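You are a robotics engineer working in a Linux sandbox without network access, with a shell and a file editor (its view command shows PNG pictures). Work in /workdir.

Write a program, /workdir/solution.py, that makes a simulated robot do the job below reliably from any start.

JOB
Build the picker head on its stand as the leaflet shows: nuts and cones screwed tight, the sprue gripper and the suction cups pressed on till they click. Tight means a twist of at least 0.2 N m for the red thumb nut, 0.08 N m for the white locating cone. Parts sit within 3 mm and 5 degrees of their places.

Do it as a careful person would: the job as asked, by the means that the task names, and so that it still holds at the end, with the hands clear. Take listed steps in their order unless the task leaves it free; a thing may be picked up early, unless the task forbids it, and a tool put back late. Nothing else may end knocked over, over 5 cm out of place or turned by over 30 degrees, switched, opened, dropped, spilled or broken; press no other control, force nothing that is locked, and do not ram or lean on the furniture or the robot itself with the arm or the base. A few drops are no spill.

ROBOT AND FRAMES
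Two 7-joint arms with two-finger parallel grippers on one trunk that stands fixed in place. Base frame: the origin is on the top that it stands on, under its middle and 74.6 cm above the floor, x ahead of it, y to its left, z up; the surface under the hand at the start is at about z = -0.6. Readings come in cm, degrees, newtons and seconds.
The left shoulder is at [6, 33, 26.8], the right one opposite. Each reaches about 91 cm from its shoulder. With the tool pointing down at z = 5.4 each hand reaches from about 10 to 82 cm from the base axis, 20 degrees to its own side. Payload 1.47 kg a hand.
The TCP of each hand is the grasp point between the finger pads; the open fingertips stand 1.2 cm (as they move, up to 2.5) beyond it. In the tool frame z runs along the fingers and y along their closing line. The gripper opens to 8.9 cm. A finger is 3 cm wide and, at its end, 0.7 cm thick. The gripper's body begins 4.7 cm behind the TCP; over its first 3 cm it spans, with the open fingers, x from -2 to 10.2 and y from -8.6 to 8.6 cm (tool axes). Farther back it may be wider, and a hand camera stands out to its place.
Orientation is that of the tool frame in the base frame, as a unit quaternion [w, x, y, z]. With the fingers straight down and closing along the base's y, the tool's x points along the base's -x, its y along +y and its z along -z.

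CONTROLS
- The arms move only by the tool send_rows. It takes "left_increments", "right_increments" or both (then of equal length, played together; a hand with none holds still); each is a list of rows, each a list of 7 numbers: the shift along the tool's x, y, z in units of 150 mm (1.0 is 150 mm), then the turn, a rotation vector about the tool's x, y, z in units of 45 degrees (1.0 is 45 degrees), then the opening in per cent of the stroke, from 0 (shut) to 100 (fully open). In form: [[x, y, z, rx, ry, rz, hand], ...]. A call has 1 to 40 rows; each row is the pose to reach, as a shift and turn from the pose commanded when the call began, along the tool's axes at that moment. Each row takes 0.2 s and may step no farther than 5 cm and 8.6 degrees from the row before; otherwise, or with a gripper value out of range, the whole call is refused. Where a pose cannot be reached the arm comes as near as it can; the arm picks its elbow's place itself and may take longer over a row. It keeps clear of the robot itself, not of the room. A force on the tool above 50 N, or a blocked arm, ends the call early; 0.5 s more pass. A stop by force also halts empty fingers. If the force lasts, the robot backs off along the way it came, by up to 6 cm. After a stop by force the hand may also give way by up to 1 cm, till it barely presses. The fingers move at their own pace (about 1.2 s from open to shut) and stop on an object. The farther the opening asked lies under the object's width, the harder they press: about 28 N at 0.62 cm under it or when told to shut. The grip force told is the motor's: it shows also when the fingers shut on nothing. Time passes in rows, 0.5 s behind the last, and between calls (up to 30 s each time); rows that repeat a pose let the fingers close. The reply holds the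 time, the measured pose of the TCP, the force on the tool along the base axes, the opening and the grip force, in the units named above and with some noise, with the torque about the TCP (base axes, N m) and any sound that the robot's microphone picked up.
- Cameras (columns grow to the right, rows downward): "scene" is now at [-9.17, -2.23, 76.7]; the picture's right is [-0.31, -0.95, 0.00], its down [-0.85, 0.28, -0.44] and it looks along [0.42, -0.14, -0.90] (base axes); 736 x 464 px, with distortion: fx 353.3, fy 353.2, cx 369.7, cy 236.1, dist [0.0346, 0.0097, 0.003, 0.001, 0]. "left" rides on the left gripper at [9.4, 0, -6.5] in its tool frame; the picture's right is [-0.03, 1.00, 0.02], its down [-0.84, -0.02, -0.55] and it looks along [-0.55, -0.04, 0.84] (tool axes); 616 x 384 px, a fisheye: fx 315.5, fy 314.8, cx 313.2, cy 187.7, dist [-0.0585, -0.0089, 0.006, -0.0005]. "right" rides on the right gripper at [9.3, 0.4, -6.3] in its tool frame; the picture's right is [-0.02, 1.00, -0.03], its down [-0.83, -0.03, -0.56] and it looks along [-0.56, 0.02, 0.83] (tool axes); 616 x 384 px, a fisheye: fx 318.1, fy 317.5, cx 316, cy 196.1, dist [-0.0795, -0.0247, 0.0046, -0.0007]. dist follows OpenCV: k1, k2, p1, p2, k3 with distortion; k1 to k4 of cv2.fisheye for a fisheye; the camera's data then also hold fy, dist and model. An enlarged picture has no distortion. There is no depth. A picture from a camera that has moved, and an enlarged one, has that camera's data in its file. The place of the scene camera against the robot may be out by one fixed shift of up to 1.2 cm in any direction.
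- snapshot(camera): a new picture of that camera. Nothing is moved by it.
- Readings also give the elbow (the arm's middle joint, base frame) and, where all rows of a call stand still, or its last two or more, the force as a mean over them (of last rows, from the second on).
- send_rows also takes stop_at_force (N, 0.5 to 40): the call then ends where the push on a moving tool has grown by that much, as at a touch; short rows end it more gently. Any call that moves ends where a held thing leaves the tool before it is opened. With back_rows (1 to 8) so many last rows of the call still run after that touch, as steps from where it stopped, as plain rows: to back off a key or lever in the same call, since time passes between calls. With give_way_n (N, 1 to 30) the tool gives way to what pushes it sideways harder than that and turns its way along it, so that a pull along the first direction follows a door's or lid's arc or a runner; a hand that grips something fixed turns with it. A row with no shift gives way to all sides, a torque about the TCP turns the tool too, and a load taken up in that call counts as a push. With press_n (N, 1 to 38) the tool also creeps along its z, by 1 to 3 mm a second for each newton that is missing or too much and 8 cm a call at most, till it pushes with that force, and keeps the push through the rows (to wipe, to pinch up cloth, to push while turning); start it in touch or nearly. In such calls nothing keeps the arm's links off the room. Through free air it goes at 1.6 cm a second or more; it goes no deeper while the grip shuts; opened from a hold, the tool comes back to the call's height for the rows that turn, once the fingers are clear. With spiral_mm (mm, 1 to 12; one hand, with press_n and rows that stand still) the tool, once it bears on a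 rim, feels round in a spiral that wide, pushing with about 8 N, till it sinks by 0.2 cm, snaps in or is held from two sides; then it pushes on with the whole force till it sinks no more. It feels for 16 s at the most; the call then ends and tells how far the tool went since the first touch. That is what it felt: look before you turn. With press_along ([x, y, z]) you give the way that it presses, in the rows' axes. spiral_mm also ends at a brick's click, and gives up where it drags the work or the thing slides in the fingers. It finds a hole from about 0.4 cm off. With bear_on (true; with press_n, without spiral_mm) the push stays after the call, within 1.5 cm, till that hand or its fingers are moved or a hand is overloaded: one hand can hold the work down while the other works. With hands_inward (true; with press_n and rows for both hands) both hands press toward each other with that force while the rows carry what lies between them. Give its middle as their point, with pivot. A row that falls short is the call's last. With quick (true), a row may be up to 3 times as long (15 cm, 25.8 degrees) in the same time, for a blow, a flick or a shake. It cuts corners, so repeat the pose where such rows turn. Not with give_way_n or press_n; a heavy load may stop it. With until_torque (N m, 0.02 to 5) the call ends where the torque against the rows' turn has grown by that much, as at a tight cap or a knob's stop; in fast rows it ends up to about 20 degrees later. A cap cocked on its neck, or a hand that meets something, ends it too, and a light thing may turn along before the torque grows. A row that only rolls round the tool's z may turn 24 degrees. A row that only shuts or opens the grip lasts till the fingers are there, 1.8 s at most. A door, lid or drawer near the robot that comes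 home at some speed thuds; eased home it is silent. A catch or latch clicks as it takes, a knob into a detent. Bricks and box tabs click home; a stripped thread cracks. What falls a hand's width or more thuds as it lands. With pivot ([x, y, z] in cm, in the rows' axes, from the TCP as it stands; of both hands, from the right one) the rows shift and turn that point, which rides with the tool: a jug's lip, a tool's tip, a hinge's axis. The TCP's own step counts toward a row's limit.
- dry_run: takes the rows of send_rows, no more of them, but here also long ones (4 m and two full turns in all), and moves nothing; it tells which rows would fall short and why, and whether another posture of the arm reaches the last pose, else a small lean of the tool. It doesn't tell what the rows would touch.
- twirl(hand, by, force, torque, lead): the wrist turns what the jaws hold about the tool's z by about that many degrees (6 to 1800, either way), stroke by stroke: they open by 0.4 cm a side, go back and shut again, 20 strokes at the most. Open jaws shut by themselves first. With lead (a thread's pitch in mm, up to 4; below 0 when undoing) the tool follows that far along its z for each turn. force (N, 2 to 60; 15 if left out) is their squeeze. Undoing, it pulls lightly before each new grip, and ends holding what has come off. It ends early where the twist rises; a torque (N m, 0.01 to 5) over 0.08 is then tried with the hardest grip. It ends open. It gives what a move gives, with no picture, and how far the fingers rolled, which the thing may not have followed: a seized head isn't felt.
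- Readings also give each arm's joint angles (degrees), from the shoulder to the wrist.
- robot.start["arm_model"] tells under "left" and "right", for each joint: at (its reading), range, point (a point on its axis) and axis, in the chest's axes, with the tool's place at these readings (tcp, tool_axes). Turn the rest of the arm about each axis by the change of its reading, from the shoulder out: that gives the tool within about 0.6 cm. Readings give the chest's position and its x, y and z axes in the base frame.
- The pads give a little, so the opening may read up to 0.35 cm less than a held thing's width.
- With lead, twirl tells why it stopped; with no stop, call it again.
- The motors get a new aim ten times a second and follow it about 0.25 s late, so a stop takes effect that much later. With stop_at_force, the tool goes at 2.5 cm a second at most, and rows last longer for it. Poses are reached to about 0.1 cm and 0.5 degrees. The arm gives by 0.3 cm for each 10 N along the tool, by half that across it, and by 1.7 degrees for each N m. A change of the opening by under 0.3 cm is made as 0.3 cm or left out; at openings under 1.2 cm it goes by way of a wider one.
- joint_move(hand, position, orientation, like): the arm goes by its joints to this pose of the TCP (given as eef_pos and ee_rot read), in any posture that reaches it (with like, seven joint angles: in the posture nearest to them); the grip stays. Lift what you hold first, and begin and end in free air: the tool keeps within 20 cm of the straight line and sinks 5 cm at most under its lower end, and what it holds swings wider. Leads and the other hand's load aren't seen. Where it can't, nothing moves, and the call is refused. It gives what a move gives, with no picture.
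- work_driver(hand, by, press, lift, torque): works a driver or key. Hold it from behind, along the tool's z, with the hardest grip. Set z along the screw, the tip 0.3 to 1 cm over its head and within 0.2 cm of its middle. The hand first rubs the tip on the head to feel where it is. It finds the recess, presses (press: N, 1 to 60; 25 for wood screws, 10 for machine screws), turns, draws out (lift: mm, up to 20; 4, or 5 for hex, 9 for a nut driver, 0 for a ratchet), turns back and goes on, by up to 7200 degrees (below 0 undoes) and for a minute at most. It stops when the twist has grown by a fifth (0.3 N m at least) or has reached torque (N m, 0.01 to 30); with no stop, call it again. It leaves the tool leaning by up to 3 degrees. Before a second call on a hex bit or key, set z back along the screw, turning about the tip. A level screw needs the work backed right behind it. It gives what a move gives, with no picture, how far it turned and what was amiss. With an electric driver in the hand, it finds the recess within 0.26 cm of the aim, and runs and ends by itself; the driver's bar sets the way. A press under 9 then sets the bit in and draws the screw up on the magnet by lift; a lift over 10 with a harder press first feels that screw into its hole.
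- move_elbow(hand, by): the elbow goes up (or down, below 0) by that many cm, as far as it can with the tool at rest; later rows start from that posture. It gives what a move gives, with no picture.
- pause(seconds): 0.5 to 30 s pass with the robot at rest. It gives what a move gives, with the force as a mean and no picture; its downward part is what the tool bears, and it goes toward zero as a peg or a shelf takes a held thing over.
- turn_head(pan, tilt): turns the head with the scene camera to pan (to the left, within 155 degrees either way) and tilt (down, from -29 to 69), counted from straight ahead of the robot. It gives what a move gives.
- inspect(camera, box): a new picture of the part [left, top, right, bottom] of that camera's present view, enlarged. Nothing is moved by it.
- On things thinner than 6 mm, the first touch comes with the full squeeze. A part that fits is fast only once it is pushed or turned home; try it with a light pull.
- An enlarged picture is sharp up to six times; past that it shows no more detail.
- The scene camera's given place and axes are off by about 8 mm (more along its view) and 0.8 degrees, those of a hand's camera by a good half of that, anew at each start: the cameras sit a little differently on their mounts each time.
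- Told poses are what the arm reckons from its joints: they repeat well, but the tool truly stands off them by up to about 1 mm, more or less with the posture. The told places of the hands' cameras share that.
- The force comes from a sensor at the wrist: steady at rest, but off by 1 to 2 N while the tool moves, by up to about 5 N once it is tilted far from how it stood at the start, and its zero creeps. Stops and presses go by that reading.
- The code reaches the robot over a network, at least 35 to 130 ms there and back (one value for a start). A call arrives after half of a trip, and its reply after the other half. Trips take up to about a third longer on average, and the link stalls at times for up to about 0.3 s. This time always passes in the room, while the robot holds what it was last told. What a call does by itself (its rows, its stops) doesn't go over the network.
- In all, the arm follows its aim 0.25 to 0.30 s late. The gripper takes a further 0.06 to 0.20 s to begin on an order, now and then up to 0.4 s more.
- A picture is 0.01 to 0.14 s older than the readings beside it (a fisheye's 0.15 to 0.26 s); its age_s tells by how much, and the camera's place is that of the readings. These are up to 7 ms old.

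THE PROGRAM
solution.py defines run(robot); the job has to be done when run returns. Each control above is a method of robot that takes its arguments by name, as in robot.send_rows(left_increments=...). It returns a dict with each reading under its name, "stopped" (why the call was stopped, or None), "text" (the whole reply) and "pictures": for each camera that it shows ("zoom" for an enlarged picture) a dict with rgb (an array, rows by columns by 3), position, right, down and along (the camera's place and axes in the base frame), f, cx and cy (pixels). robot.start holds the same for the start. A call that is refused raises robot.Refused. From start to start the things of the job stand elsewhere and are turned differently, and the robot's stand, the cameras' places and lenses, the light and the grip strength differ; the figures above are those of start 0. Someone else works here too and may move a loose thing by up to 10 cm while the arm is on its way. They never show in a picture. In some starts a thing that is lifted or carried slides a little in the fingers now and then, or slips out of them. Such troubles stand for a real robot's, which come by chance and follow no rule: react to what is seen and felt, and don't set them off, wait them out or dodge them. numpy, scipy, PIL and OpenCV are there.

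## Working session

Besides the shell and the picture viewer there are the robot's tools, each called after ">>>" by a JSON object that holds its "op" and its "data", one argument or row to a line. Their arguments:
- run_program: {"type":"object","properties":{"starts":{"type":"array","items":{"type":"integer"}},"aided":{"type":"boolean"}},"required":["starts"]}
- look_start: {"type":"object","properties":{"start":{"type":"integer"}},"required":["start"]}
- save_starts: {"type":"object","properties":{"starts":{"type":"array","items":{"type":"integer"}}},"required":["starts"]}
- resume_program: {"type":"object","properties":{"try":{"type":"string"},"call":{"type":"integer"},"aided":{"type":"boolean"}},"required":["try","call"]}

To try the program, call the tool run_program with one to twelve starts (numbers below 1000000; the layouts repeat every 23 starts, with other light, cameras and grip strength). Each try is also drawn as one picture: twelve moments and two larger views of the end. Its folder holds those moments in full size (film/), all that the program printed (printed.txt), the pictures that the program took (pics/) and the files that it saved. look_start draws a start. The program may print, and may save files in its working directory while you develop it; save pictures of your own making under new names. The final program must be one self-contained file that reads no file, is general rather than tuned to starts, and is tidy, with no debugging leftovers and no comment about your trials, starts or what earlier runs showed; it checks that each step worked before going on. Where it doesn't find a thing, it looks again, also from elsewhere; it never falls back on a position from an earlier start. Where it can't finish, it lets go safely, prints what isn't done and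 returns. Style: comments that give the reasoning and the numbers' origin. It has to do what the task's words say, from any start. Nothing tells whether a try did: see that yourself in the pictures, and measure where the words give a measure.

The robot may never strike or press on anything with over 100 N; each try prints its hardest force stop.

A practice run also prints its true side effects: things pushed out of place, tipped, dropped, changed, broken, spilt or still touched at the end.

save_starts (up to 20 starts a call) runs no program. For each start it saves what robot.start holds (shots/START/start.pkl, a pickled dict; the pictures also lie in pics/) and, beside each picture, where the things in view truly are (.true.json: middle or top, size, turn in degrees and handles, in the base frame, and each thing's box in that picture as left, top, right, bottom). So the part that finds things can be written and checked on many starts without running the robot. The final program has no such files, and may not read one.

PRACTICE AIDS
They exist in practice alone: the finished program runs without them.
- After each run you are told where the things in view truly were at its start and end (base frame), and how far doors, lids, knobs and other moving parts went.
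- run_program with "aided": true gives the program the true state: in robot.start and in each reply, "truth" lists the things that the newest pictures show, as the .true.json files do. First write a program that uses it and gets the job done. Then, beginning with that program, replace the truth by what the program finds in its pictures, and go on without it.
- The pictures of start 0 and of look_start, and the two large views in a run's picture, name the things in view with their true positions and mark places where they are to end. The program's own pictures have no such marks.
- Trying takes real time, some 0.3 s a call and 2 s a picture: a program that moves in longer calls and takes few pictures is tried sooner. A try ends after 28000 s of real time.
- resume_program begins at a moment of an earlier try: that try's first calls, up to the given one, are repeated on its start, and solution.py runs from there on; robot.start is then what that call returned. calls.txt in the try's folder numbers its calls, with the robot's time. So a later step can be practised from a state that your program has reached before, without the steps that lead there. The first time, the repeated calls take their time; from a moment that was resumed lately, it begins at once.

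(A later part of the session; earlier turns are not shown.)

```bash
cd /workdir && cat src/a_geometry.py src/b_shapes.py
```

```text
import copy
import heapq
import itertools
import re
from contextlib import contextmanager
from dataclasses import dataclass, replace
from functools import cached_property, lru_cache

import cv2
import numpy as np
from scipy import ndimage
from scipy.spatial.distance import cdist
from scipy.spatial.transform import Rotation

# ---------------------------------------------------------------- geometry

X, Y, Z = np.eye(3)
norm = np.linalg.norm


def unit(v):
    return v / np.maximum(norm(v, axis=-1, keepdims=True), 1e-12)


def turn(axis, degrees):
    """Rotation matrix about a unit axis."""
    return cv2.Rodrigues(np.asarray(axis, float) * np.radians(degrees))[0]


def turn_vector(R):
    """Rotation vector of a matrix, in degrees."""
    return Rotation.from_matrix(R).as_rotvec(degrees=True)


def angle_between(a, b):
    return np.degrees(np.arctan2(norm(np.cross(a, b)), np.dot(a, b)))


def turn_onto(a, b):
    """The smallest rotation that takes direction a to direction b."""
    return turn(unit(np.cross(a, b)), angle_between(a, b))


def heading(v):
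    return np.degrees(np.arctan2(v[1], v[0]))


def toward(degrees):
    return turn(Z, degrees) @ X


def level_distance(a, b):
    return norm((a - b)[..., :2], axis=-1)


def wrap(degrees):
    return (degrees + 180) % 360 - 180


def pointing_down(yaw, pitch=0, roll=0):
    """Tool axes with the fingers down; a positive pitch lifts the camera's side."""
    return turn(Z, yaw) @ np.diag([-1.0, 1, -1]) @ turn(Y, pitch) @ turn(X, roll)


class Pose:
    """A rigid placement: axes R and origin p."""

    def __init__(self, R=np.eye(3), p=(0, 0, 0)):
        self.R, self.p = np.array(R, float), np.array(p, float)

    def __matmul__(self, other):
        return Pose(self.R @ other.R, self.R @ other.p + self.p)

    def __call__(self, points):
        return np.asarray(points) @ self.R.T + self.p

    def local(self, points):
        return (np.asarray(points) - self.p) @ self.R

    def inverse(self):
        return Pose(self.R.T, -self.p @ self.R)

    def shifted(self, by):
        return Pose(self.R, self.p + by)

    def turned(self, R, about):
        return Pose(R @ self.R, R @ (self.p - about) + about)

    def nudged(self, step, about=None):
        """Turned by step[3:6] (degrees) about a point, then shifted by step[:3]."""
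        about = self.p if about is None else about
        return self.turned(turn(step[3:6], 1), about).shifted(step[:3])

    def towards(self, other, share):
        step = np.r_[other.p - self.p, turn_vector(other.R @ self.R.T)]
        return self.nudged(step * share)

    @property
    def axis(self):
        return self.R[:, 2]


# ------------------------------------------------------------------ shapes
# Each piece gives points and tangents on the edges that an eye may see. Solid
# pieces also give a signed distance and points on their skin, which serve for
# hiding and for clearance.

def lattice(*steps):
    """All combinations of the given coordinates, along a last axis."""
    return np.stack(np.meshgrid(*steps, indexing="ij"), -1).astype(float)


def spaced(a, b, spacing):
    """Even steps from a to b, both included, no longer than `spacing`."""
    return np.linspace(a, b, int(np.ceil(norm(np.subtract(b, a)) / spacing)) + 1)


def line_samples(a, b, count):
    a, b = np.asarray(a, float), np.asarray(b, float)
    share = (np.arange(count)[:, None] + 1) / (count + 1)
    return a + share * (b - a), np.tile(unit(b - a), (count, 1))


def ring_samples(centre, radius, count):
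    a = np.arange(count) * 2 * np.pi / count
    out = np.c_[np.cos(a), np.sin(a), 0 * a]
    return centre + radius * out, np.cross(Z, out)


class Box:
    def __init__(self, size_x, size_y, z0, z1, at=(0, 0), counts=(12, 12, 12)):
        self.middle = np.array([*at, (z0 + z1) / 2])
        self.half = np.array([size_x, size_y, z1 - z0]) / 2
        self.counts = counts

    def distance(self, points):
        d = abs(points - self.middle) - self.half
        return norm(np.maximum(d, 0), axis=-1) + np.minimum(d.max(-1), 0)

    def skin(self, spacing):
        points = lattice(*(spaced(-h, h, spacing) for h in self.half))
        return self.middle + points[(abs(points) > self.half - 1e-6).any(-1)]

    def edges(self, eye):
        for k, signs in itertools.product(range(3), itertools.product((-1, 1), repeat=2)):
            ends = [self.middle + self.half * np.insert(signs, k, end) for end in (-1, 1)]
            yield line_samples(*ends, self.counts[k])


class Lathe:
    """A solid turned about z from a profile of (radius, z) corners."""

    def __init__(self, profile, at=(0, 0), count=36, rims=None):
        self.r, self.z = np.array(profile, float).T
        self.at, self.count = np.array([*at, 0.0]), count
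        self.rims = range(len(profile)) if rims is None else rims
        self.middle = self.at + Z * (self.z[0] + self.z[-1]) / 2
        self.half = np.array([self.r.max(), self.r.max(), np.ptp(self.z) / 2])

    def distance(self, points):
        r = np.hypot(points[..., 0] - self.at[0], points[..., 1] - self.at[1])
        z = points[..., 2]
        corner_r, corner_z = np.r_[0, self.r, 0], np.r_[self.z[0], self.z, self.z[-1]]
        run, rise = np.diff(corner_r), np.diff(corner_z)
        dr, dz = r[..., None] - corner_r[:-1], z[..., None] - corner_z[:-1]
        share = np.clip((dr * run + dz * rise) / (run ** 2 + rise ** 2), 0, 1)
        gap = np.hypot(dr - share * run, dz - share * rise).min(-1)
        return np.where(r < np.interp(z, self.z, self.r, left=-1, right=-1), -gap, gap)

    def skin(self, spacing):
        corners = np.c_[np.r_[0, self.r, 0], np.r_[self.z[0], self.z, self.z[-1]]]
        profile = np.vstack([spaced(a, b, spacing)[1:] for a, b in zip(corners, corners[1:])])
        return np.vstack([ring_samples(self.at + Z * z, r, int(2 * np.pi * r / spacing) + 1)[0]
                          for r, z in profile])

    def edges(self, eye):
        for i in self.rims:
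            yield ring_samples(self.at + Z * self.z[i], self.r[i], self.count)
        eye = eye - self.at
        for r0, z0, r1, z1 in zip(self.r, self.z, self.r[1:], self.z[1:]):
            if z1 - z0 < 0.25:
                continue
            # A cone's outline runs where the line of sight grazes it.
            cosine = (r0 + (r1 - r0) * (eye[2] - z0) / (z1 - z0)) / max(norm(eye[:2]), 1e-6)
            for side in (-1, 1) if abs(cosine) < 0.9 else ():
                a = np.arctan2(eye[1], eye[0]) + side * np.arccos(cosine)
                out = np.array([np.cos(a), np.sin(a), 0])
                yield line_samples(self.at + r0 * out + z0 * Z, self.at + r1 * out + z1 * Z,
                                   self.count // (3 if z1 - z0 > 0.73 else 8))


class Tent:
    """A folded card that stands with its ridge along x."""

    def __init__(self, width, depth, height):
        self.middle, self.half = Z * height / 2, np.array([width, depth, height]) / 2
        self.normal = unit(np.array([0, height, depth / 2]))
        self.faces = [np.array([[-1, s, -1], [1, s, -1], [1, 0, 1], [-1, 0, 1]]) * self.half
                      + self.middle for s in (-1, 1)]

    def distance(self, points):
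        over_face = abs(points) @ self.normal - self.normal[1] * self.half[1]
        return np.maximum(over_face, (abs(points - self.middle) - self.half).max(-1))

    def skin(self, spacing):
        return np.vstack([spaced(low, high, spacing) for a, b, c, d in self.faces
                          for low, high in zip(spaced(a, b, spacing), spaced(d, c, spacing))])

    def edges(self, eye):
        for corners, k in itertools.product(self.faces, range(3)):
            yield line_samples(corners[k - 1], corners[k], 30)


class Hole:
    """The rim of a bore along z."""

    def __init__(self, centre, radius, count=24):
        self.rim = ring_samples(np.array(centre, float), radius, count)

    def edges(self, eye):
        yield self.rim


class Pocket:
    """The rim of a rectangular recess about the z axis."""

    def __init__(self, size_x, size_y, z):
        self.corners = np.array([[-1, -1, 1], [1, -1, 1], [1, 1, 1], [-1, 1, 1]]) * [
            size_x / 2, size_y / 2, z]

    def edges(self, eye):
        for k in range(4):
            yield line_samples(self.corners[k - 1], self.corners[k], 10)


class Shape:
    def __init__(self, solids, marks=()):
        self.solids, self.pieces = solids, [*solids, *marks]
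        low = np.min([s.middle - s.half for s in solids], 0)
        high = np.max([s.middle + s.half for s in solids], 0)
        self.middle, self.half = (low + high) / 2, (high - low) / 2

    def distance(self, points, within=3.0):
        """Signed distance, cut off at `within` so that far points cost little."""
        gap = np.full(points.shape[:-1], float(within))
        near = (abs(points - self.middle) < self.half + within).all(-1)
        if near.any():
            points, least = points[near], gap[near]
            for solid in self.solids:
                close = (abs(points - solid.middle) < solid.half + within).all(-1)
                if close.any():
                    least[close] = np.minimum(least[close], solid.distance(points[close]))
            gap[near] = least
        return gap

    @lru_cache(maxsize=None)
    def skin(self, spacing):
        return np.vstack([solid.skin(spacing) for solid in self.solids])

    def edges(self, eye):
        points, tangents = zip(*(edge for piece in self.pieces for edge in piece.edges(eye)))
        return np.vstack(points), np.vstack(tangents)


class Flattened(Shape):
    """A soft shape, pressed together along its y."""

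    def __init__(self, shape, ratio):
        super().__init__(shape.solids)
        self.ratio = np.array([1, ratio, 1])

    def distance(self, points, within=3.0):
        return super().distance(points / self.ratio, within)

    def edges(self, eye):
        points, tangents = super().edges(eye / self.ratio)
        return points * self.ratio, unit(tangents * self.ratio)


@dataclass(eq=False)
class Body:
    """A shape at a place, in this start's size."""
    shape: Shape
    pose: Pose
    scale: float = 1.0

    @cached_property
    def middle(self):
        return self.point(self.shape.middle)

    @cached_property
    def radius(self):
        return self.scale * norm(self.shape.half)

    def point(self, local):
        return self.pose(self.scale * np.asarray(local, float))

    def at(self, pose):
        return replace(self, pose=pose)

    def shifted(self, by):
        return self.at(self.pose.shifted(by))

    def moved(self, by):
        return self.at(by @ self.pose)

    def spun(self, degrees, axis=Z):
        return self.at(self.pose.turned(turn(axis, degrees), self.middle))

    def skin(self, spacing):
        return self.point(self.shape.skin(spacing))

    def resting_on(self, level):
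        return self.shifted(Z * (level - self.skin(0.4)[:, 2].min()))

    def distance(self, points, within=3.0):
        local = self.pose.local(points) / self.scale
        return self.scale * self.shape.distance(local, within / self.scale)

    def edges(self, eye):
        points, tangents = self.shape.edges(self.pose.local(eye) / self.scale)
        return points, tangents @ self.pose.R.T


def in_sight(points, eye, bodies):
    """Which points no body hides from the eye; the rays are probed densely at first."""
    lengths = np.r_[0.04, 0.08, np.arange(0.15, 2, 0.15), np.arange(2, 12, 0.3)]
    to_eye = eye - points
    lengths = np.minimum(lengths, norm(to_eye, axis=1)[:, None])
    probes = points[:, None] + unit(to_eye)[:, None] * lengths[..., None]
    seen = np.ones(len(points), bool)
    for body in bodies:
        if seen.any() and norm(points - body.middle, axis=1).min() < body.radius + 12:
            seen[seen] = body.distance(probes[seen], 0.01).min(1) > -0.006
    return seen
# --------------------------------------------------------------- the parts
# Sizes are in cm, measured from enlarged pictures. The whole kit shares one
# scale factor, which is measured on the stand.

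PLATE_HEIGHT = 4.4           # the stand's plate over the bench; its top is the stand's z = 0
RAIL_Y, CONE_X, DOWEL_X, STEM_X = 4.8, 4.4, 3.6, 7.4
STUD_HEIGHT, CONE_STUD_HEIGHT, DOWEL_HEIGHT = 3.95, 1.2, 1.0
SIDES = (-1, 1)


def pin(radius, height, at, count):
    return Lathe([(radius, 0), (radius, height - 0.09), (radius - 0.09, height)], at, count, [0, 2])


PLATE = Box(11.2, 12.4, -1.4, 0, counts=(30, 30, 3))
STAND = Shape([PLATE,
               *(pin(0.39, STUD_HEIGHT, (0, s * RAIL_Y), 24) for s in SIDES),
               *(pin(0.3, CONE_STUD_HEIGHT, (s * CONE_X, 0), 16) for s in SIDES),
               *(pin(0.295, DOWEL_HEIGHT, (s * DOWEL_X, t * RAIL_Y), 16)
                 for s in SIDES for t in SIDES)],
              [Pocket(2.1, 2.7, 0)])
STAND_FOOT = Shape([Box(12.2, 13.3, -PLATE_HEIGHT, -3.6), Box(11.2, 12.4, -3.6, -1.4)])

RAIL_HOLES = [(0, 0.43), *((s * x, r) for x, r in ((DOWEL_X, 0.325), (STEM_X, 0.53)) for s in SIDES)]
RAIL_SHAPE = Shape([Box(17.6, 2.2, 0, 2, counts=(30, 6, 4))],
                   [Hole((x, 0, z), r) for x, r in RAIL_HOLES for z in (0, 2)])
NUT_SHAPE = Shape([Lathe([(0.8, 0), (0.8, 0.52), (1.26, 0.52), (1.26, 1.6)], count=48, rims=[0, 2, 3])],
                  [Hole((0, 0, z), 0.43, 40) for z in (0, 1.6)])
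CONE_SHAPE = Shape([Lathe([(1, 0), (1, 3.8), (0.8, 3.8), (0.8, 4.8), (0.2, 6.6)], count=48,
                          rims=[0, 1, 4])], [Hole((0, 0, 0), 0.33)])
SPRUE_SHAPE = Shape([Box(2, 2.6, 0, 4.6, counts=(10, 14, 20)),
                     *(Box(0.9, 0.6, 4.6, 7, (0, s * 0.7), (4, 3, 8)) for s in SIDES)])
STEM_SHAPE = Shape([Lathe([(0.5, 0), (0.5, 2.4), (0.85, 2.4), (0.85, 3.77), (0.35, 3.77),
                           (0.35, 4.5), (0.255, 4.7)], count=40, rims=[0, 2, 3, 6])])
CUP_SHAPE = Shape([Lathe([(0.95, 0), (0.95, 0.9), (1.2, 1.17), (0.97, 1.45), (1.2, 1.75),
                          (0.97, 2.0), (1.3, 2.43)], count=56, rims=[0, 2, 4, 6])])
RACK_SHAPE = Shape([Box(17, 4, 0, 2.8, counts=(30, 8, 4))])
LEAFLET_SHAPE = Shape([Tent(43.5, 20, 27.5)])
TALLEST_THING = 30           # the leaflet at its largest


@dataclass(frozen=True, eq=False)
class Kind:
    """A kind of part. Its z points up as it is mounted; the fingers close along its y."""
    name: str
    shape: Shape
    colour: str
    seats: tuple                 # places of its origin, in the stand's frame
    entry: float                 # its height over the seat where it first meets its mate
    grip_z: float                # the height on it of the middle of the grip
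    tip_z: float                 # and of the fingertips, in a grip from above
    rests: tuple                 # the ways it can lie, as turns from upright; the steadiest first

    @property
    def is_round(self):
        return isinstance(self.shape.solids[0], Lathe)


def corner_seats(z):
    return tuple((s * STEM_X, t * RAIL_Y, z) for s in SIDES for t in SIDES)


UPRIGHT, LYING, UPSIDE_DOWN = (turn(Y, lean) for lean in (0, 90, 180))
RAIL = Kind("rail", RAIL_SHAPE, "pale", tuple((0, s * RAIL_Y, 0) for s in SIDES),
            entry=STUD_HEIGHT, grip_z=1.2, tip_z=0.5, rests=(UPRIGHT, turn(X, 90)))
NUT = Kind("thumb nut", NUT_SHAPE, "red", tuple((0, s * RAIL_Y, 2) for s in SIDES),
           entry=STUD_HEIGHT - 2, grip_z=1.0, tip_z=0.42, rests=(UPRIGHT, LYING, UPSIDE_DOWN))
CONE = Kind("locating cone", CONE_SHAPE, "pale", tuple((s * CONE_X, 0, 0) for s in SIDES),
            entry=CONE_STUD_HEIGHT, grip_z=2.8, tip_z=2.3, rests=(LYING, UPRIGHT))
SPRUE = Kind("sprue gripper", SPRUE_SHAPE, "brass", ((0, 0, -0.9),),
             entry=0.9, grip_z=3.2, tip_z=3.0, rests=(LYING, UPRIGHT, LYING @ turn(Z, 90)))
STEM = Kind("cup stem", STEM_SHAPE, "brass", corner_seats(-0.4),
            entry=2.4, grip_z=3.1, tip_z=2.65, rests=(UPRIGHT, turn(Y, 86)))
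CUP = Kind("suction cup", CUP_SHAPE, "blue", corner_seats(3.4),
           entry=0.9, grip_z=1.4, tip_z=0.5, rests=(UPRIGHT, turn(Y, 85), UPSIDE_DOWN))
KINDS = (RAIL, NUT, CONE, SPRUE, STEM, CUP)          # in the leaflet's order

# The twist asked (N m), half as much again as the job's since the wrist also feels rubbing,
# and the thread's pitch (mm).
TIGHT = {NUT: (0.3, 1.25), CONE: (0.14, 1.0)}
CLICKING = (SPRUE, CUP)
# Lower than this over its seat, a part has found its way: between `entry` and its thread or catch.
SLIDES_TO = {RAIL: 0.35, NUT: 1.15, CONE: 0.75, SPRUE: 0.8, STEM: 0.4, CUP: 0.5}


@dataclass(eq=False)
class Part(Body):
    kind: Kind = None

    @property
    def grip_point(self):
        return self.point(Z * self.kind.grip_z)

    @property
    def size(self):
        return 2 * self.scale * self.shape.half

    @property
    def lean(self):
        return angle_between(self.pose.axis, Z)

    @property
    def spins_freely(self):
        return self.kind.is_round and abs(self.pose.axis[2]) > 0.9

    @cached_property
    def bottom(self):
        return self.skin(0.4)[:, 2].min()

    @property
    def upward(self):
        """The direction that will point up once it has come to rest, by the least tipping."""
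        spins = [180 - heading(self.pose.R[2])] if self.kind.is_round else [0, 180]
        return max((self.pose.R @ (rest @ turn(Z, spin))[2]
                    for rest in self.kind.rests for spin in spins), key=lambda up: up[2])

    def settled(self, level):
        return self.at(self.pose.turned(turn_onto(self.upward, Z), self.middle)).resting_on(level)


# --------------------------------------------------------------- the robot
# Its outline is measured from pictures that each hand took of the rest.

def fixed(*solids, pose=Pose()):
    return Body(Shape(solids), pose)


MAST = [fixed(Lathe([(5.4, -1), (5.4, 5.5), (4, 7.5)]), Box(21.2, 5.4, 7.5, 10.3, (-2.4, 0))),
        fixed(Box(2.4, 2.4, 0, 60), Box(14, 14, 60, 76), pose=Pose(turn(Y, -12), 9 * Z))]
ARM_FEET = [fixed(Box(16.4, 13, -1, 0), Lathe([(6.3, 0), (6.3, 1.2)]), Box(7, 5, 1, 6, (-7.5, 0)),
                  pose=Pose(p=(6, 33 * s, 0))) for s in SIDES]

FULL_OPENING = 8.9
SQUEEZE = 0.62               # so far under a thing's width, the fingers press with 28 N


def fingertip(opening):
    """The tips ride on 5.5 cm links: 1.2 cm past the TCP when open, 2.5 at most."""
    return np.sqrt(5.5 ** 2 - (opening / 2 - 0.85) ** 2) - 2.97


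def finger_shape(opening):
    tip, gap = fingertip(opening), opening / 2
    knuckle = 4.3 + 0.49 * opening + 0.7 * (opening > 1)
    pieces = [(3.1, gap, gap + 0.68, tip - 4, tip),          # pad
              (1.7, gap, gap + 1.25, tip - 4, tip - 1),      # its backing
              (2.9, gap, gap + 1.7, -4.7, tip - 4),          # hinge
              (1.4, gap, (gap + knuckle) / 2 + 0.8, -4.7, tip - 5),
              (1.4, gap, min(knuckle, 8.6), -8.5, tip - 6)]
    return Shape([Box(width, y1 - y0, z0, z1, (0, s * (y0 + y1) / 2))
                  for width, y0, y1, z0, z1 in pieces for s in SIDES])


PALM = Shape([Box(4.4, 10.2, -7, -4.7, (0.2, 0)), Box(7.6, 10.2, -15, -7, (0.1, 0)),
              Box(2.6, 3.4, -12.1, -8.1, (-4.4, 0)),             # plug
              Box(3.6, 3, -10, -5.9, (9.2, 0.2)),                # camera
              Box(6, 1.6, -14.5, -8.5, (6.6, 0.2))])             # its stalk


def balls(points, radius):
    return np.c_[points, np.full(len(points), radius)]


@lru_cache(maxsize=None)
def hand_balls(opening):
    """Points on the fingers and on the rest of the hand, each with the gap that it must keep.
    The fingers are placed after a close look, so that 1.4 mm will do for them."""
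    fingers = finger_shape(min(opening, FULL_OPENING)).solids
    return (np.vstack([balls(solid.skin(0.55), 0.14) for solid in fingers[:4]]),
            np.vstack([*(balls(solid.skin(1.3), 0.6) for solid in fingers[4:]),
                       balls(PALM.skin(1.6), 0.7)]))
```

```bash
cd /workdir && cat src/c_vision.py src/d_arm.py
```

```text
# ------------------------------------------------------------------ vision

def told_camera_pose(picture):
    axes = np.array([picture["right"], picture["down"], picture["along"]], float).T
    return Pose(Rotation.from_matrix(axes).as_matrix(), picture["position"])


def sample(image, pixels):
    """Bilinear values at an (n, m, 2) array of pixel places."""
    return cv2.remap(image, pixels.astype(np.float32), None, cv2.INTER_LINEAR,
                     borderMode=cv2.BORDER_REPLICATE)


def ramp(value, low, high):
    return np.clip((value - low) / (high - low), 0, 1)


def solid_clouds(bodies):
    return [body.point(solid.skin(max(body.radius / 12, 0.6)))
            for body in bodies for solid in body.shape.solids]


@dataclass(eq=False)
class Camera:
    """What is learnt about a camera while it is used."""
    fix: Pose = Pose()            # its true pose in its told one
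    white: tuple = None           # how it shows the white of the walls and the arms
    bench: tuple = None           # the bench's log(red / green) and log(blue / green)

    def learn_colours(self, views):
        pixels = np.vstack([view.rgb[::3, ::3].reshape(-1, 3) for view in views])
        pixels = pixels[pixels.max(1) < 250]
        light = pixels.min(1)
        self.white = np.median(pixels[light >= np.percentile(light, 88)], 0).astype(np.float32)
        # The bench is the one large surface that is short of red.
        tints = np.vstack([np.dstack(view.tints()).reshape(-1, 3)[::7] for view in views])
        tints = tints[tints[:, 2] > -2.2]
        self.bench = np.median(tints[tints[:, 0] < 0.6 * np.percentile(tints[:, 0], 5), :2], 0)


class View:
    """A picture with its lens, and the parts of the robot that stood in front of it."""

    def __init__(self, picture, camera, own_bodies=(), own_balls=()):
        self.picture, self.camera = picture, camera
        self.own_bodies, self.own_balls = own_bodies, own_balls
        self.rgb = np.ascontiguousarray(picture["rgb"], np.uint8)
        self.size = np.array(self.rgb.shape[1::-1])
        self.focal = np.array([picture["f"], picture.get("fy", picture["f"])])
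        self.centre = np.array([picture["cx"], picture["cy"]])
        self.model, self.dist = picture.get("model"), picture.get("dist")
        self.told = told_camera_pose(picture)
        self._slopes = None

    @property
    def pose(self):
        return self.told @ self.camera.fix

    def reduced(self, point, pixels_per_cm):
        """The same view with no more than so many pixels to the cm at a point."""
        factor = int(self.pixels_per_cm(point) / pixels_per_cm + 0.5)
        if factor < 2:
            return self
        width, height = self.size // factor
        rgb = cv2.resize(self.rgb[:height * factor, :width * factor], (width, height),
                         interpolation=cv2.INTER_AREA)
        (f, fy), (cx, cy) = self.focal / factor, (self.centre + 0.5) / factor - 0.5
        return View({**self.picture, "rgb": rgb, "f": f, "fy": fy, "cx": cx, "cy": cy},
                    self.camera, self.own_bodies, self.own_balls)

    def pixels(self, local):
        """Pixel places of points given in the camera's own axes."""
        x, y, z = np.moveaxis(local, -1, 0)
        k = self.dist
        if self.model == "fisheye":
            r = np.maximum(np.hypot(x, y), 1e-9)
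            a = np.arctan2(r, z)
            # Past 1.45 rad the polynomial folds back; such points are sent off the picture.
            gain = np.where(a < 1.45, a * np.polyval([*k[::-1], 1], a * a), 9) / r
            x, y = x * gain, y * gain
        else:
            z = np.maximum(z, 1e-3)
            x, y = x / z, y / z
            if k is not None:
                rr = x * x + y * y
                gain = 1 + k[0] * rr + k[1] * rr ** 2 + k[4] * rr ** 3
                gain = np.where(rr < 3, gain, 9)
                x, y = (x * gain + 2 * k[2] * x * y + k[3] * (rr + 2 * x * x),
                        y * gain + k[2] * (rr + 2 * y * y) + 2 * k[3] * x * y)
        return np.stack([x, y], -1) * self.focal + self.centre

    def project(self, points):
        return self.pixels(self.pose.local(points))

    def rays(self, pixels):
        """Directions in the base frame; the lens model is inverted by iteration."""
        wanted = (np.asarray(pixels, float) - self.centre) / self.focal
        flat = wanted.copy()
        for _ in range(1 if self.dist is None else 15):
            a = norm(flat, axis=-1, keepdims=True)
            if self.model == "fisheye":
                a = np.minimum(a, 1.44)
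                local = np.concatenate([unit(flat) * np.sin(a), np.cos(a)], -1)
            else:
                local = np.concatenate([flat, np.ones_like(a)], -1)
            flat += wanted - (self.pixels(local) - self.centre) / self.focal
        return unit(local) @ self.pose.R.T

    def on_level(self, pixels, z):
        rays = self.rays(pixels)
        return self.pose.p + rays * (z - self.pose.p[2]) / np.minimum(rays[..., 2:], -1e-3)

    def shows(self, pixels, border=3):
        return ((pixels >= border) & (pixels < self.size - border)).all(-1)

    def pixels_per_cm(self, point):
        return self.focal[0] / norm(point - self.pose.p)

    def tints(self):
        """Logarithms of red and of blue over green, and of the lightness against white."""
        image = (cv2.GaussianBlur(self.rgb.astype(np.float32), (0, 0), 1) + 2) / self.camera.white
        red, green, blue = np.log(cv2.split(image))
        return red - green, blue - green, np.log(image.mean(2))

    @cached_property
    def colours(self):
        """For each colour, how well each pixel shows it, from 0 to 1. The bounds lie in the
        gaps between the clusters that the materials form among these logarithms."""
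        red, blue, light = self.tints()
        bench_red, bench_blue = self.camera.bench
        benchlike = red / bench_red                     # sheen takes it from 1 toward 0
        beside = blue - np.clip(benchlike, 0, 1.6) * bench_blue
        grey = ramp(abs(benchlike), 0.45, 0.25) * ramp(abs(blue), 0.35, 0.2)
        maps = {
            "bench": ramp(benchlike, 0.3, 0.5) * ramp(abs(beside), 0.25, 0.15)
                     * ramp(light, -2.4, -2.1),
            "red": ramp(red + 0.6 * np.minimum(blue, 0), 0.12, 0.35) * ramp(light, -2.6, -2.2),
            "blue": ramp(blue - max(bench_blue, 0), 0.12, 0.3) * ramp(red, -0.1, -0.25),
            "brass": ramp(-np.maximum(beside, blue) - np.maximum(red, 0), 0.1, 0.3)
                     * ramp(light, -2.5, -2.1),
            "pale": grey * ramp(light, -1.05, -0.75),
            "dark": grey * ramp(light, -0.6, -0.9)}
        return {name: image.astype(np.float32) for name, image in maps.items()}

    def only(self, colour):
        """The same view, white where it shows a colour and black elsewhere."""
        rgb = np.dstack([255 * (cv2.blur(self.colours[colour], (3, 3)) > 0.4)] * 3)
        return View({**self.picture, "rgb": rgb}, self.camera, self.own_bodies, self.own_balls)

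    def blot(self, mask, clouds):
        """A mask with 0 over each cloud of points."""
        mask = mask.copy()
        for cloud in clouds:
            pixels = self.project(cloud)
            pixels = pixels[self.shows(pixels, -self.size.max())]
            if len(pixels):
                cv2.fillConvexPoly(mask, cv2.convexHull(pixels.round().astype(np.int32)), 0)
        return cv2.erode(mask, np.ones((3, 3)), borderValue=0)

    @cached_property
    def unhidden(self):
        """1 where the picture shows neither the robot nor the fisheye's black rim."""
        mask = np.zeros(self.rgb.shape[:2], np.float32)
        rim = 0.93 * self.focal[0] if self.model == "fisheye" else 9 * self.focal[0]
        cv2.circle(mask, self.centre.astype(int), int(rim), 1, cv2.FILLED)
        ball = unit(Box(2, 2, -1, 1).skin(0.7))
        return self.blot(mask, [*solid_clouds(self.own_bodies),
                                *(b[:3] + b[3] * ball for b in self.own_balls)])

    def uncovered(self, bodies):
        return self.blot(self.unhidden, solid_clouds(bodies))

    def edge_strength(self, pixels, normals):
        """Colour change per pixel across given normals. The root evens out dark and light."""
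        if self._slopes is None:
            image = np.sqrt(self.rgb.astype(np.float32) + 8) * 16
            image = cv2.GaussianBlur(image, (0, 0), 1.2 if self.dist is None else 0.7)
            self._slopes = [cv2.Sobel(image, -1, *order, scale=1 / 8) for order in ((1, 0), (0, 1))]
            self.grain = np.median(norm(self._slopes[0][::4, ::4], axis=2))
        across = sum(sample(slope, pixels) * normals[:, None, k, None]
                     for k, slope in enumerate(self._slopes))
        return norm(across, axis=2) / max(3 * self.grain, 1.2)


class Outline:
    """The edges of a body that a view should show, as pixels and normals."""

    def __init__(self, view, body, others=()):
        local, tangents = body.edges(view.pose.p)
        points = body.point(local)
        pixels = view.project(points)
        along = (view.project(points + 0.01 * tangents) - pixels) / 0.01
        self.gain = view.pixels_per_cm(body.middle)
        keep = view.shows(pixels) & (norm(along, axis=1) > 0.25 * self.gain)
        keep[keep] = in_sight(points[keep], view.pose.p, [body, *others])
        self.view, self.keep, self.local, self.pixels = view, keep, local[keep], pixels[keep]
        self.normals = unit(along[keep])[:, ::-1] * [1, -1]

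    def match(self, reach):
        """Find the picture's edge within `reach` pixels of each point, favouring near ones."""
        steps = np.arange(-np.ceil(reach) - 1, np.ceil(reach) + 2)
        s = self.view.edge_strength(
            self.pixels[:, None] + steps[:, None] * self.normals[:, None], self.normals)
        before, peak, after = s[:, :-2], s[:, 1:-1], s[:, 2:]
        merit = np.sqrt(peak) * ((peak >= before) & (peak > after) & (peak > 1))
        merit = merit * np.exp(-(steps[1:-1] / reach) ** 2)
        best = np.arange(len(s)), merit.argmax(1)
        bend = np.minimum(before[best] - 2 * peak[best] + after[best], -1e-6)
        self.offsets = steps[1:-1][best[1]] + np.clip((before - after)[best] / (2 * bend), -1, 1)
        self.weights = np.where(merit[best] > 0, np.minimum(peak[best] / 4, 1), 0)
        self.targets = self.pixels + self.offsets[:, None] * self.normals
        return self

    def misses(self, body, camera=None):
        """How far, in pixels, the matched edges lie from those of a body so placed."""
        local = (camera or self.view.pose).local(body.point(self.local))
        return ((self.view.pixels(local) - self.targets) * self.normals).sum(1)


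def robust_fit(misses, weights, x, spread, tolerance, rounds=3):
    """Gauss-Newton that discounts misses beyond `tolerance`, with x held to 0 +- spread."""
    x = np.array(x, float)
    r = misses(x)
    J = np.array([(misses(x + 1e-4 * e) - r) / 1e-4 for e in np.eye(len(x))]).T
    prior = np.diag(1 / np.square(spread))
    for _ in range(rounds):
        w = weights / (1 + (r / tolerance) ** 2) ** 2 / tolerance ** 2
        step = -np.linalg.solve(J.T @ (J * w[:, None]) + prior, J.T @ (w * r) + prior @ x)
        x, r = x + step, r + J @ step
    return x


def fit_body(views, body, spread, others=(), axes=np.eye(3), reach=0.2):
    """Move a body onto the edges in the views. `spread` tells how far it may be off, in cm
    and degrees about `axes`. Gives the body and the share of its outline that was seen."""
    def placed(x):
        return body.at(body.pose.nudged(np.r_[axes @ x[:3], axes @ x[3:]], body.middle))

    def outlines(x, reach):
        found = [Outline(view, placed(x), [*others, *view.own_bodies]) for view in views]
        return [o.match(max(reach * o.gain, 2.5)) for o in found if len(o.pixels)]

    x = np.zeros(6)
    for r in np.geomspace(reach, 0.025, 5):
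        seen = outlines(x, r)
        if not seen:
            return body, 0.0
        # Neighbouring points err alike, so each counts for a tenth of a measurement.
        x = robust_fit(lambda x: np.concatenate([o.misses(placed(x)) for o in seen]),
                       np.concatenate([o.weights for o in seen]) / 10, x, spread,
                       max(r * seen[0].gain / 2, 1.2))
    hits = [(abs(o.misses(placed(x))) < max(0.025 * o.gain, 1.2)) & (o.weights > 0) for o in seen]
    return placed(x), np.concatenate(hits).mean()


def search_body(views, guesses, span, step, others=(), plane=(X, Y)):
    """Slide each guess in a plane by up to `span` cm; give the one whose outline then lies
    best on edges. The views are coarsened until an edge is about as wide as a step."""
    views = [view.reduced(guesses[0].middle, 1.7 / step) for view in views]
    steps = spaced(-span, span, step)
    shifts = lattice(steps, steps).reshape(-1, 2) @ np.array(plane)
    found = []
    for body in guesses:
        total, count = np.zeros(len(shifts)), 10
        for view in views:
            outline = Outline(view, body, [*others, *view.own_bodies])
            if len(outline.pixels):
                pixels = view.project(body.point(outline.local)[:, None] + shifts)
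                strength = view.edge_strength(pixels, outline.normals)
                total, count = total + (strength / (strength + 2)).sum(0), count + len(pixels)
        found.append((total.max() / count, body.shifted(shifts[total.argmax()])))
    return max(found, key=lambda pair: pair[0])[1]
# ---------------------------------------------------------------- the arms

def between(corners, step, degrees):
    """Poses along straight lines from the first corner (left out) through the others."""
    poses = []
    for a, b in zip(corners, corners[1:]):
        count = max(norm(b.p - a.p) / step, norm(turn_vector(a.R.T @ b.R)) / degrees, 1)
        poses += [a.towards(b, share) for share in np.linspace(0, 1, int(np.ceil(count)) + 1)[1:]]
    return poses


class Trouble(Exception):
    """A step did not go as planned. With `look_again`, things may lie elsewhere now."""

    def __init__(self, what, look_again=True):
        super().__init__(what)
        self.look_again = look_again


class Link:
    """The line to the robot; it keeps the newest readings and counts the clicks heard."""

    def __init__(self, robot):
        self.robot, self.readings, self.clicks = robot, dict(robot.start), 0

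    def __call__(self, control, **arguments):
        try:
            reply = getattr(self.robot, control)(**arguments)
        except self.robot.Refused as refusal:
            raise Trouble(f"the robot refused: {refusal}", look_again=False) from refusal
        self.readings.update(reply)
        self.clicks += any(line.startswith("heard") and ("snap" in line or "click" in line)
                           for line in reply["text"].splitlines())
        return reply


class Arm:
    def __init__(self, link, name):
        self.link, self.name = link, name
        start = link.robot.start
        model, chest = start["arm_model"][name], np.array(start["chest position"])
        self.zero = np.array(model["at"])
        self.limits = np.array(model["range"]) + np.outer([5, 3, 5, 1, 5, 5, 8], [1, -1])
        self.points, self.axes = np.array(model["point"]) + chest, unit(np.array(model["axis"]))
        self.tool = Pose(np.array(model["tool_axes"]).T, model["tcp"] + chest)
        upright, points, axes = self.forward(np.zeros(7))
        self.shoulder, self.senses = points[0], np.sign(axes.sum(1))
        self.links = points[3] - points[0], points[5] - points[3], upright.p - points[5]
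        self.opening = FULL_OPENING
        self.load = None                                  # the part held, in the tool's frame
        self.inward = -np.sign(self.shoulder[1])          # the arms are mirror images
        self.camera = Camera()
        self.lens = View(start["pictures"][name], self.camera)
        self.mount = self.pose.inverse() @ self.lens.told

    def reading(self, what):
        return np.array(self.link.readings[f"{self.name}_{what}"], float)

    @property
    def pose(self):
        w, x, y, z = self.reading("ee_rot")
        return Pose(Rotation.from_quat([x, y, z, w]).as_matrix(), self.reading("eef_pos"))

    @property
    def joints(self):
        return self.reading("joint angles")

    @property
    def width(self):
        return float(self.reading("gripper_width"))

    @property
    def is_gripping(self):
        """Empty fingers reach the opening asked and stop pressing; even a soft cup takes 5 N."""
        return self.reading("grasp_force") > 2

    def forward(self, joints):
        """The tool's pose, and a point and the direction of each joint's axis."""
        R, shift, points, axes = np.eye(3), np.zeros(3), [], []
        for point, axis, angle in zip(self.points, self.axes, joints - self.zero):
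            points.append(R @ point + shift)
            axes.append(R @ axis)
            R = R @ turn(axis, angle)
            shift = points[-1] - R @ point
        return Pose(R, shift) @ self.tool, np.array(points), np.array(axes)

    def balls(self, joints):
        """Balls that fill the arm: its column, its upper arm, its forearm and its wrist."""
        tool, points, axes = self.forward(joints)
        axes = axes * self.senses[:, None]
        shoulder, elbow, wrist = points[1::2]
        out, up, across, on = axes[1] * self.inward, axes[2], -axes[3] * self.inward, axes[4]

        def chain(radius, *corners):
            return balls(np.vstack([spaced(a, b, 4.1) for a, b in zip(corners, corners[1:])]), radius)

        return (chain(5, shoulder - 24 * Z, shoulder),
                chain(5.3, shoulder - out, shoulder + 8 * out, shoulder + 8 * out + 15 * up,
                      shoulder + 13 * up, shoulder + 22 * up),
                chain(4.9, elbow - 2 * across, elbow + 7 * across, wrist + 6 * across - 24 * on,
                      wrist - 20 * on, wrist - 10 * on),
                chain(4.2, wrist - 8 * on, wrist + 4 * axes[5], wrist - 4 * axes[5], wrist,
                      tool(-25 * Z), tool(-17 * Z)))

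    def posture(self, goal):
        """Joint angles for a pose with the elbow straight up and the wrist least bent, or None.

        Each angle of the last joint fixes the wrist's place and so the arm's triangle. The
        right one is where the forearm stands square to the axis of the sixth joint."""
        upper, fore, hand = self.links
        l1, l2 = norm(upper), norm(fore)

        def solve(q7):
            x6 = -np.cos(q7)[:, None] * goal.R[:, 0] + np.sin(q7)[:, None] * goal.R[:, 1]
            y6 = -np.sin(q7)[:, None] * goal.R[:, 0] - np.cos(q7)[:, None] * goal.R[:, 1]
            x, y, z = (goal.p - hand[2] * goal.axis - hand[0] * x6 - self.shoulder).T
            q1, slope, span = np.arctan2(y, x), np.arctan2(np.hypot(x, y), z), norm([x, y, z], axis=0)
            c1, c2 = ((a * a + span ** 2 - b * b) / (2 * a * span) for a, b in ((l1, l2), (l2, l1)))
            q2 = slope - np.arccos(np.clip(c1, -1, 1)) - np.arctan2(upper[0], upper[2])
            lean = slope + np.arccos(np.clip(c2, -1, 1)) - np.arctan2(fore[0], fore[2])
            x4 = np.c_[np.cos(lean) * np.cos(q1), np.cos(lean) * np.sin(q1), -np.sin(lean)]
            z4 = np.c_[np.sin(lean) * np.cos(q1), np.sin(lean) * np.sin(q1), np.cos(lean)]
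            q5 = np.arctan2(-(x4 * y6).sum(1), y6[:, 1] * np.cos(q1) - y6[:, 0] * np.sin(q1))
            q6 = np.arctan2(-(z4 * x6).sum(1), z4 @ goal.axis)
            joints = np.degrees([q1, q2, 0 * q1, lean - q2, q5, q6, q7]).T * self.senses
            return joints, (z4 * y6).sum(1), c1 < 0.995

        grid = np.linspace(-np.pi, np.pi, 91)
        skew = solve(grid)[1]
        k = np.flatnonzero(skew[:-1] * skew[1:] <= 0)
        joints, skew, reached = solve(grid[k] + (grid[1] - grid[0]) * skew[k] / (skew[k] - skew[k + 1]))
        free = (joints > self.limits[:, 0]) & (joints < self.limits[:, 1])
        joints = joints[reached & free.all(1) & (abs(skew) < 0.02) & (abs(joints[:, 4]) < 115)]
        return joints[abs(joints[:, 4]).argmin()] if len(joints) else None

    def perch(self, bearing, reach, height, yaw=0):
        """A pose with the fingers down, by its bearing and its reach from this arm's column.
        At yaw 0 the camera is on the far side, and the last joint in the middle of its range."""
        return Pose(pointing_down(bearing + 180 + yaw),
                    [*(self.shoulder + reach * toward(bearing))[:2], height])

    def rows(self, poses):
        here, percent = self.pose.inverse(), 100 * self.opening / FULL_OPENING
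        return [[*(by.p / 15).tolist(), *(turn_vector(by.R) / 45).tolist(), percent]
                for by in (here @ pose for pose in poses)]

    def send(self, rows, **options):
        return self.link("send_rows", **{f"{self.name}_increments": rows}, **options)

    def follow(self, corners, step=3.0, **options):
        """Through the poses in straight lines, `step` cm or 7 degrees a row at most."""
        poses = between([self.pose, *corners], step, 7)
        # 24 rows turn by less than half a turn, so a row's rotation vector is never in doubt.
        for k in range(0, len(poses), 24):
            reply = self.send(self.rows(poses[k:k + 24]), **options)
            if reply["stopped"]:
                break
        return reply

    def slide(self, goal, step=2.0, **options):
        return self.follow([goal], step, **options)

    def stay(self, count=1, **options):
        return self.send([[0.0] * 6 + [100 * self.opening / FULL_OPENING]] * count, **options)

    def set_opening(self, opening):
        self.opening = float(np.clip(opening, 0, FULL_OPENING))
        return self.stay()

    def swing(self, joints):
        """Straight through the joints' space, in legs so short that the robot takes no detour.
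        Rows would let the elbow drift, so they serve only where a leg is refused."""
        start = self.joints
        count = int(abs(joints - start)[:6].max() / 45) + 1
        for leg in np.linspace(start, joints, 6 * count + 1)[1:].reshape(count, 6, 7):
            poses = [self.forward(step)[0] for step in leg]
            x, y, z, w = Rotation.from_matrix(poses[-1].R).as_quat().tolist()
            try:
                reply = self.link("joint_move", hand=self.name, position=poses[-1].p.tolist(),
                                  orientation=[w, x, y, z], like=leg[-1].tolist())
            except Trouble:
                reply = self.follow(poses)
            self.check_arrival(reply, poses[-1])

    def glide(self, goal, step=2.0):
        """A straight move through free air."""
        self.check_arrival(self.slide(goal, step), goal)

    def check_arrival(self, reply, goal):
        self.check_grip()
        if reply["stopped"] or norm(self.pose.p - goal.p) > 1:
            raise Trouble(f"the {self.name} arm was held up", look_again=bool(reply["stopped"]))

    def check_grip(self):
        if self.load and not self.is_gripping:
            name, self.load = self.load.kind.name, None
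            raise Trouble(f"the {name} left the fingers")

    def can_follow(self, corners):
        """The robot's own word on a straight way, by its model of itself."""
        rows = self.rows(between([self.pose, *corners], 3, 20))
        reply = self.link("dry_run", **{f"{self.name}_increments": rows})
        return "would fall short" not in reply["text"]

    def picture(self, point=None, radius=None):
        """A picture from this hand, enlarged to a ball about a point if one is given."""
        if point is None:
            return self.link("snapshot", camera=self.name)["pictures"][self.name]
        local = (self.pose @ self.mount @ self.camera.fix).local(point)
        half = np.clip(self.lens.focal[0] * np.arctan(radius / norm(local)), 40, 190)
        middle = np.clip(self.lens.pixels(local), half, self.lens.size - half)
        box = np.r_[middle - half, middle + half].astype(int).tolist()
        return self.link("inspect", camera=self.name, box=box)["pictures"]["zoom"]
```

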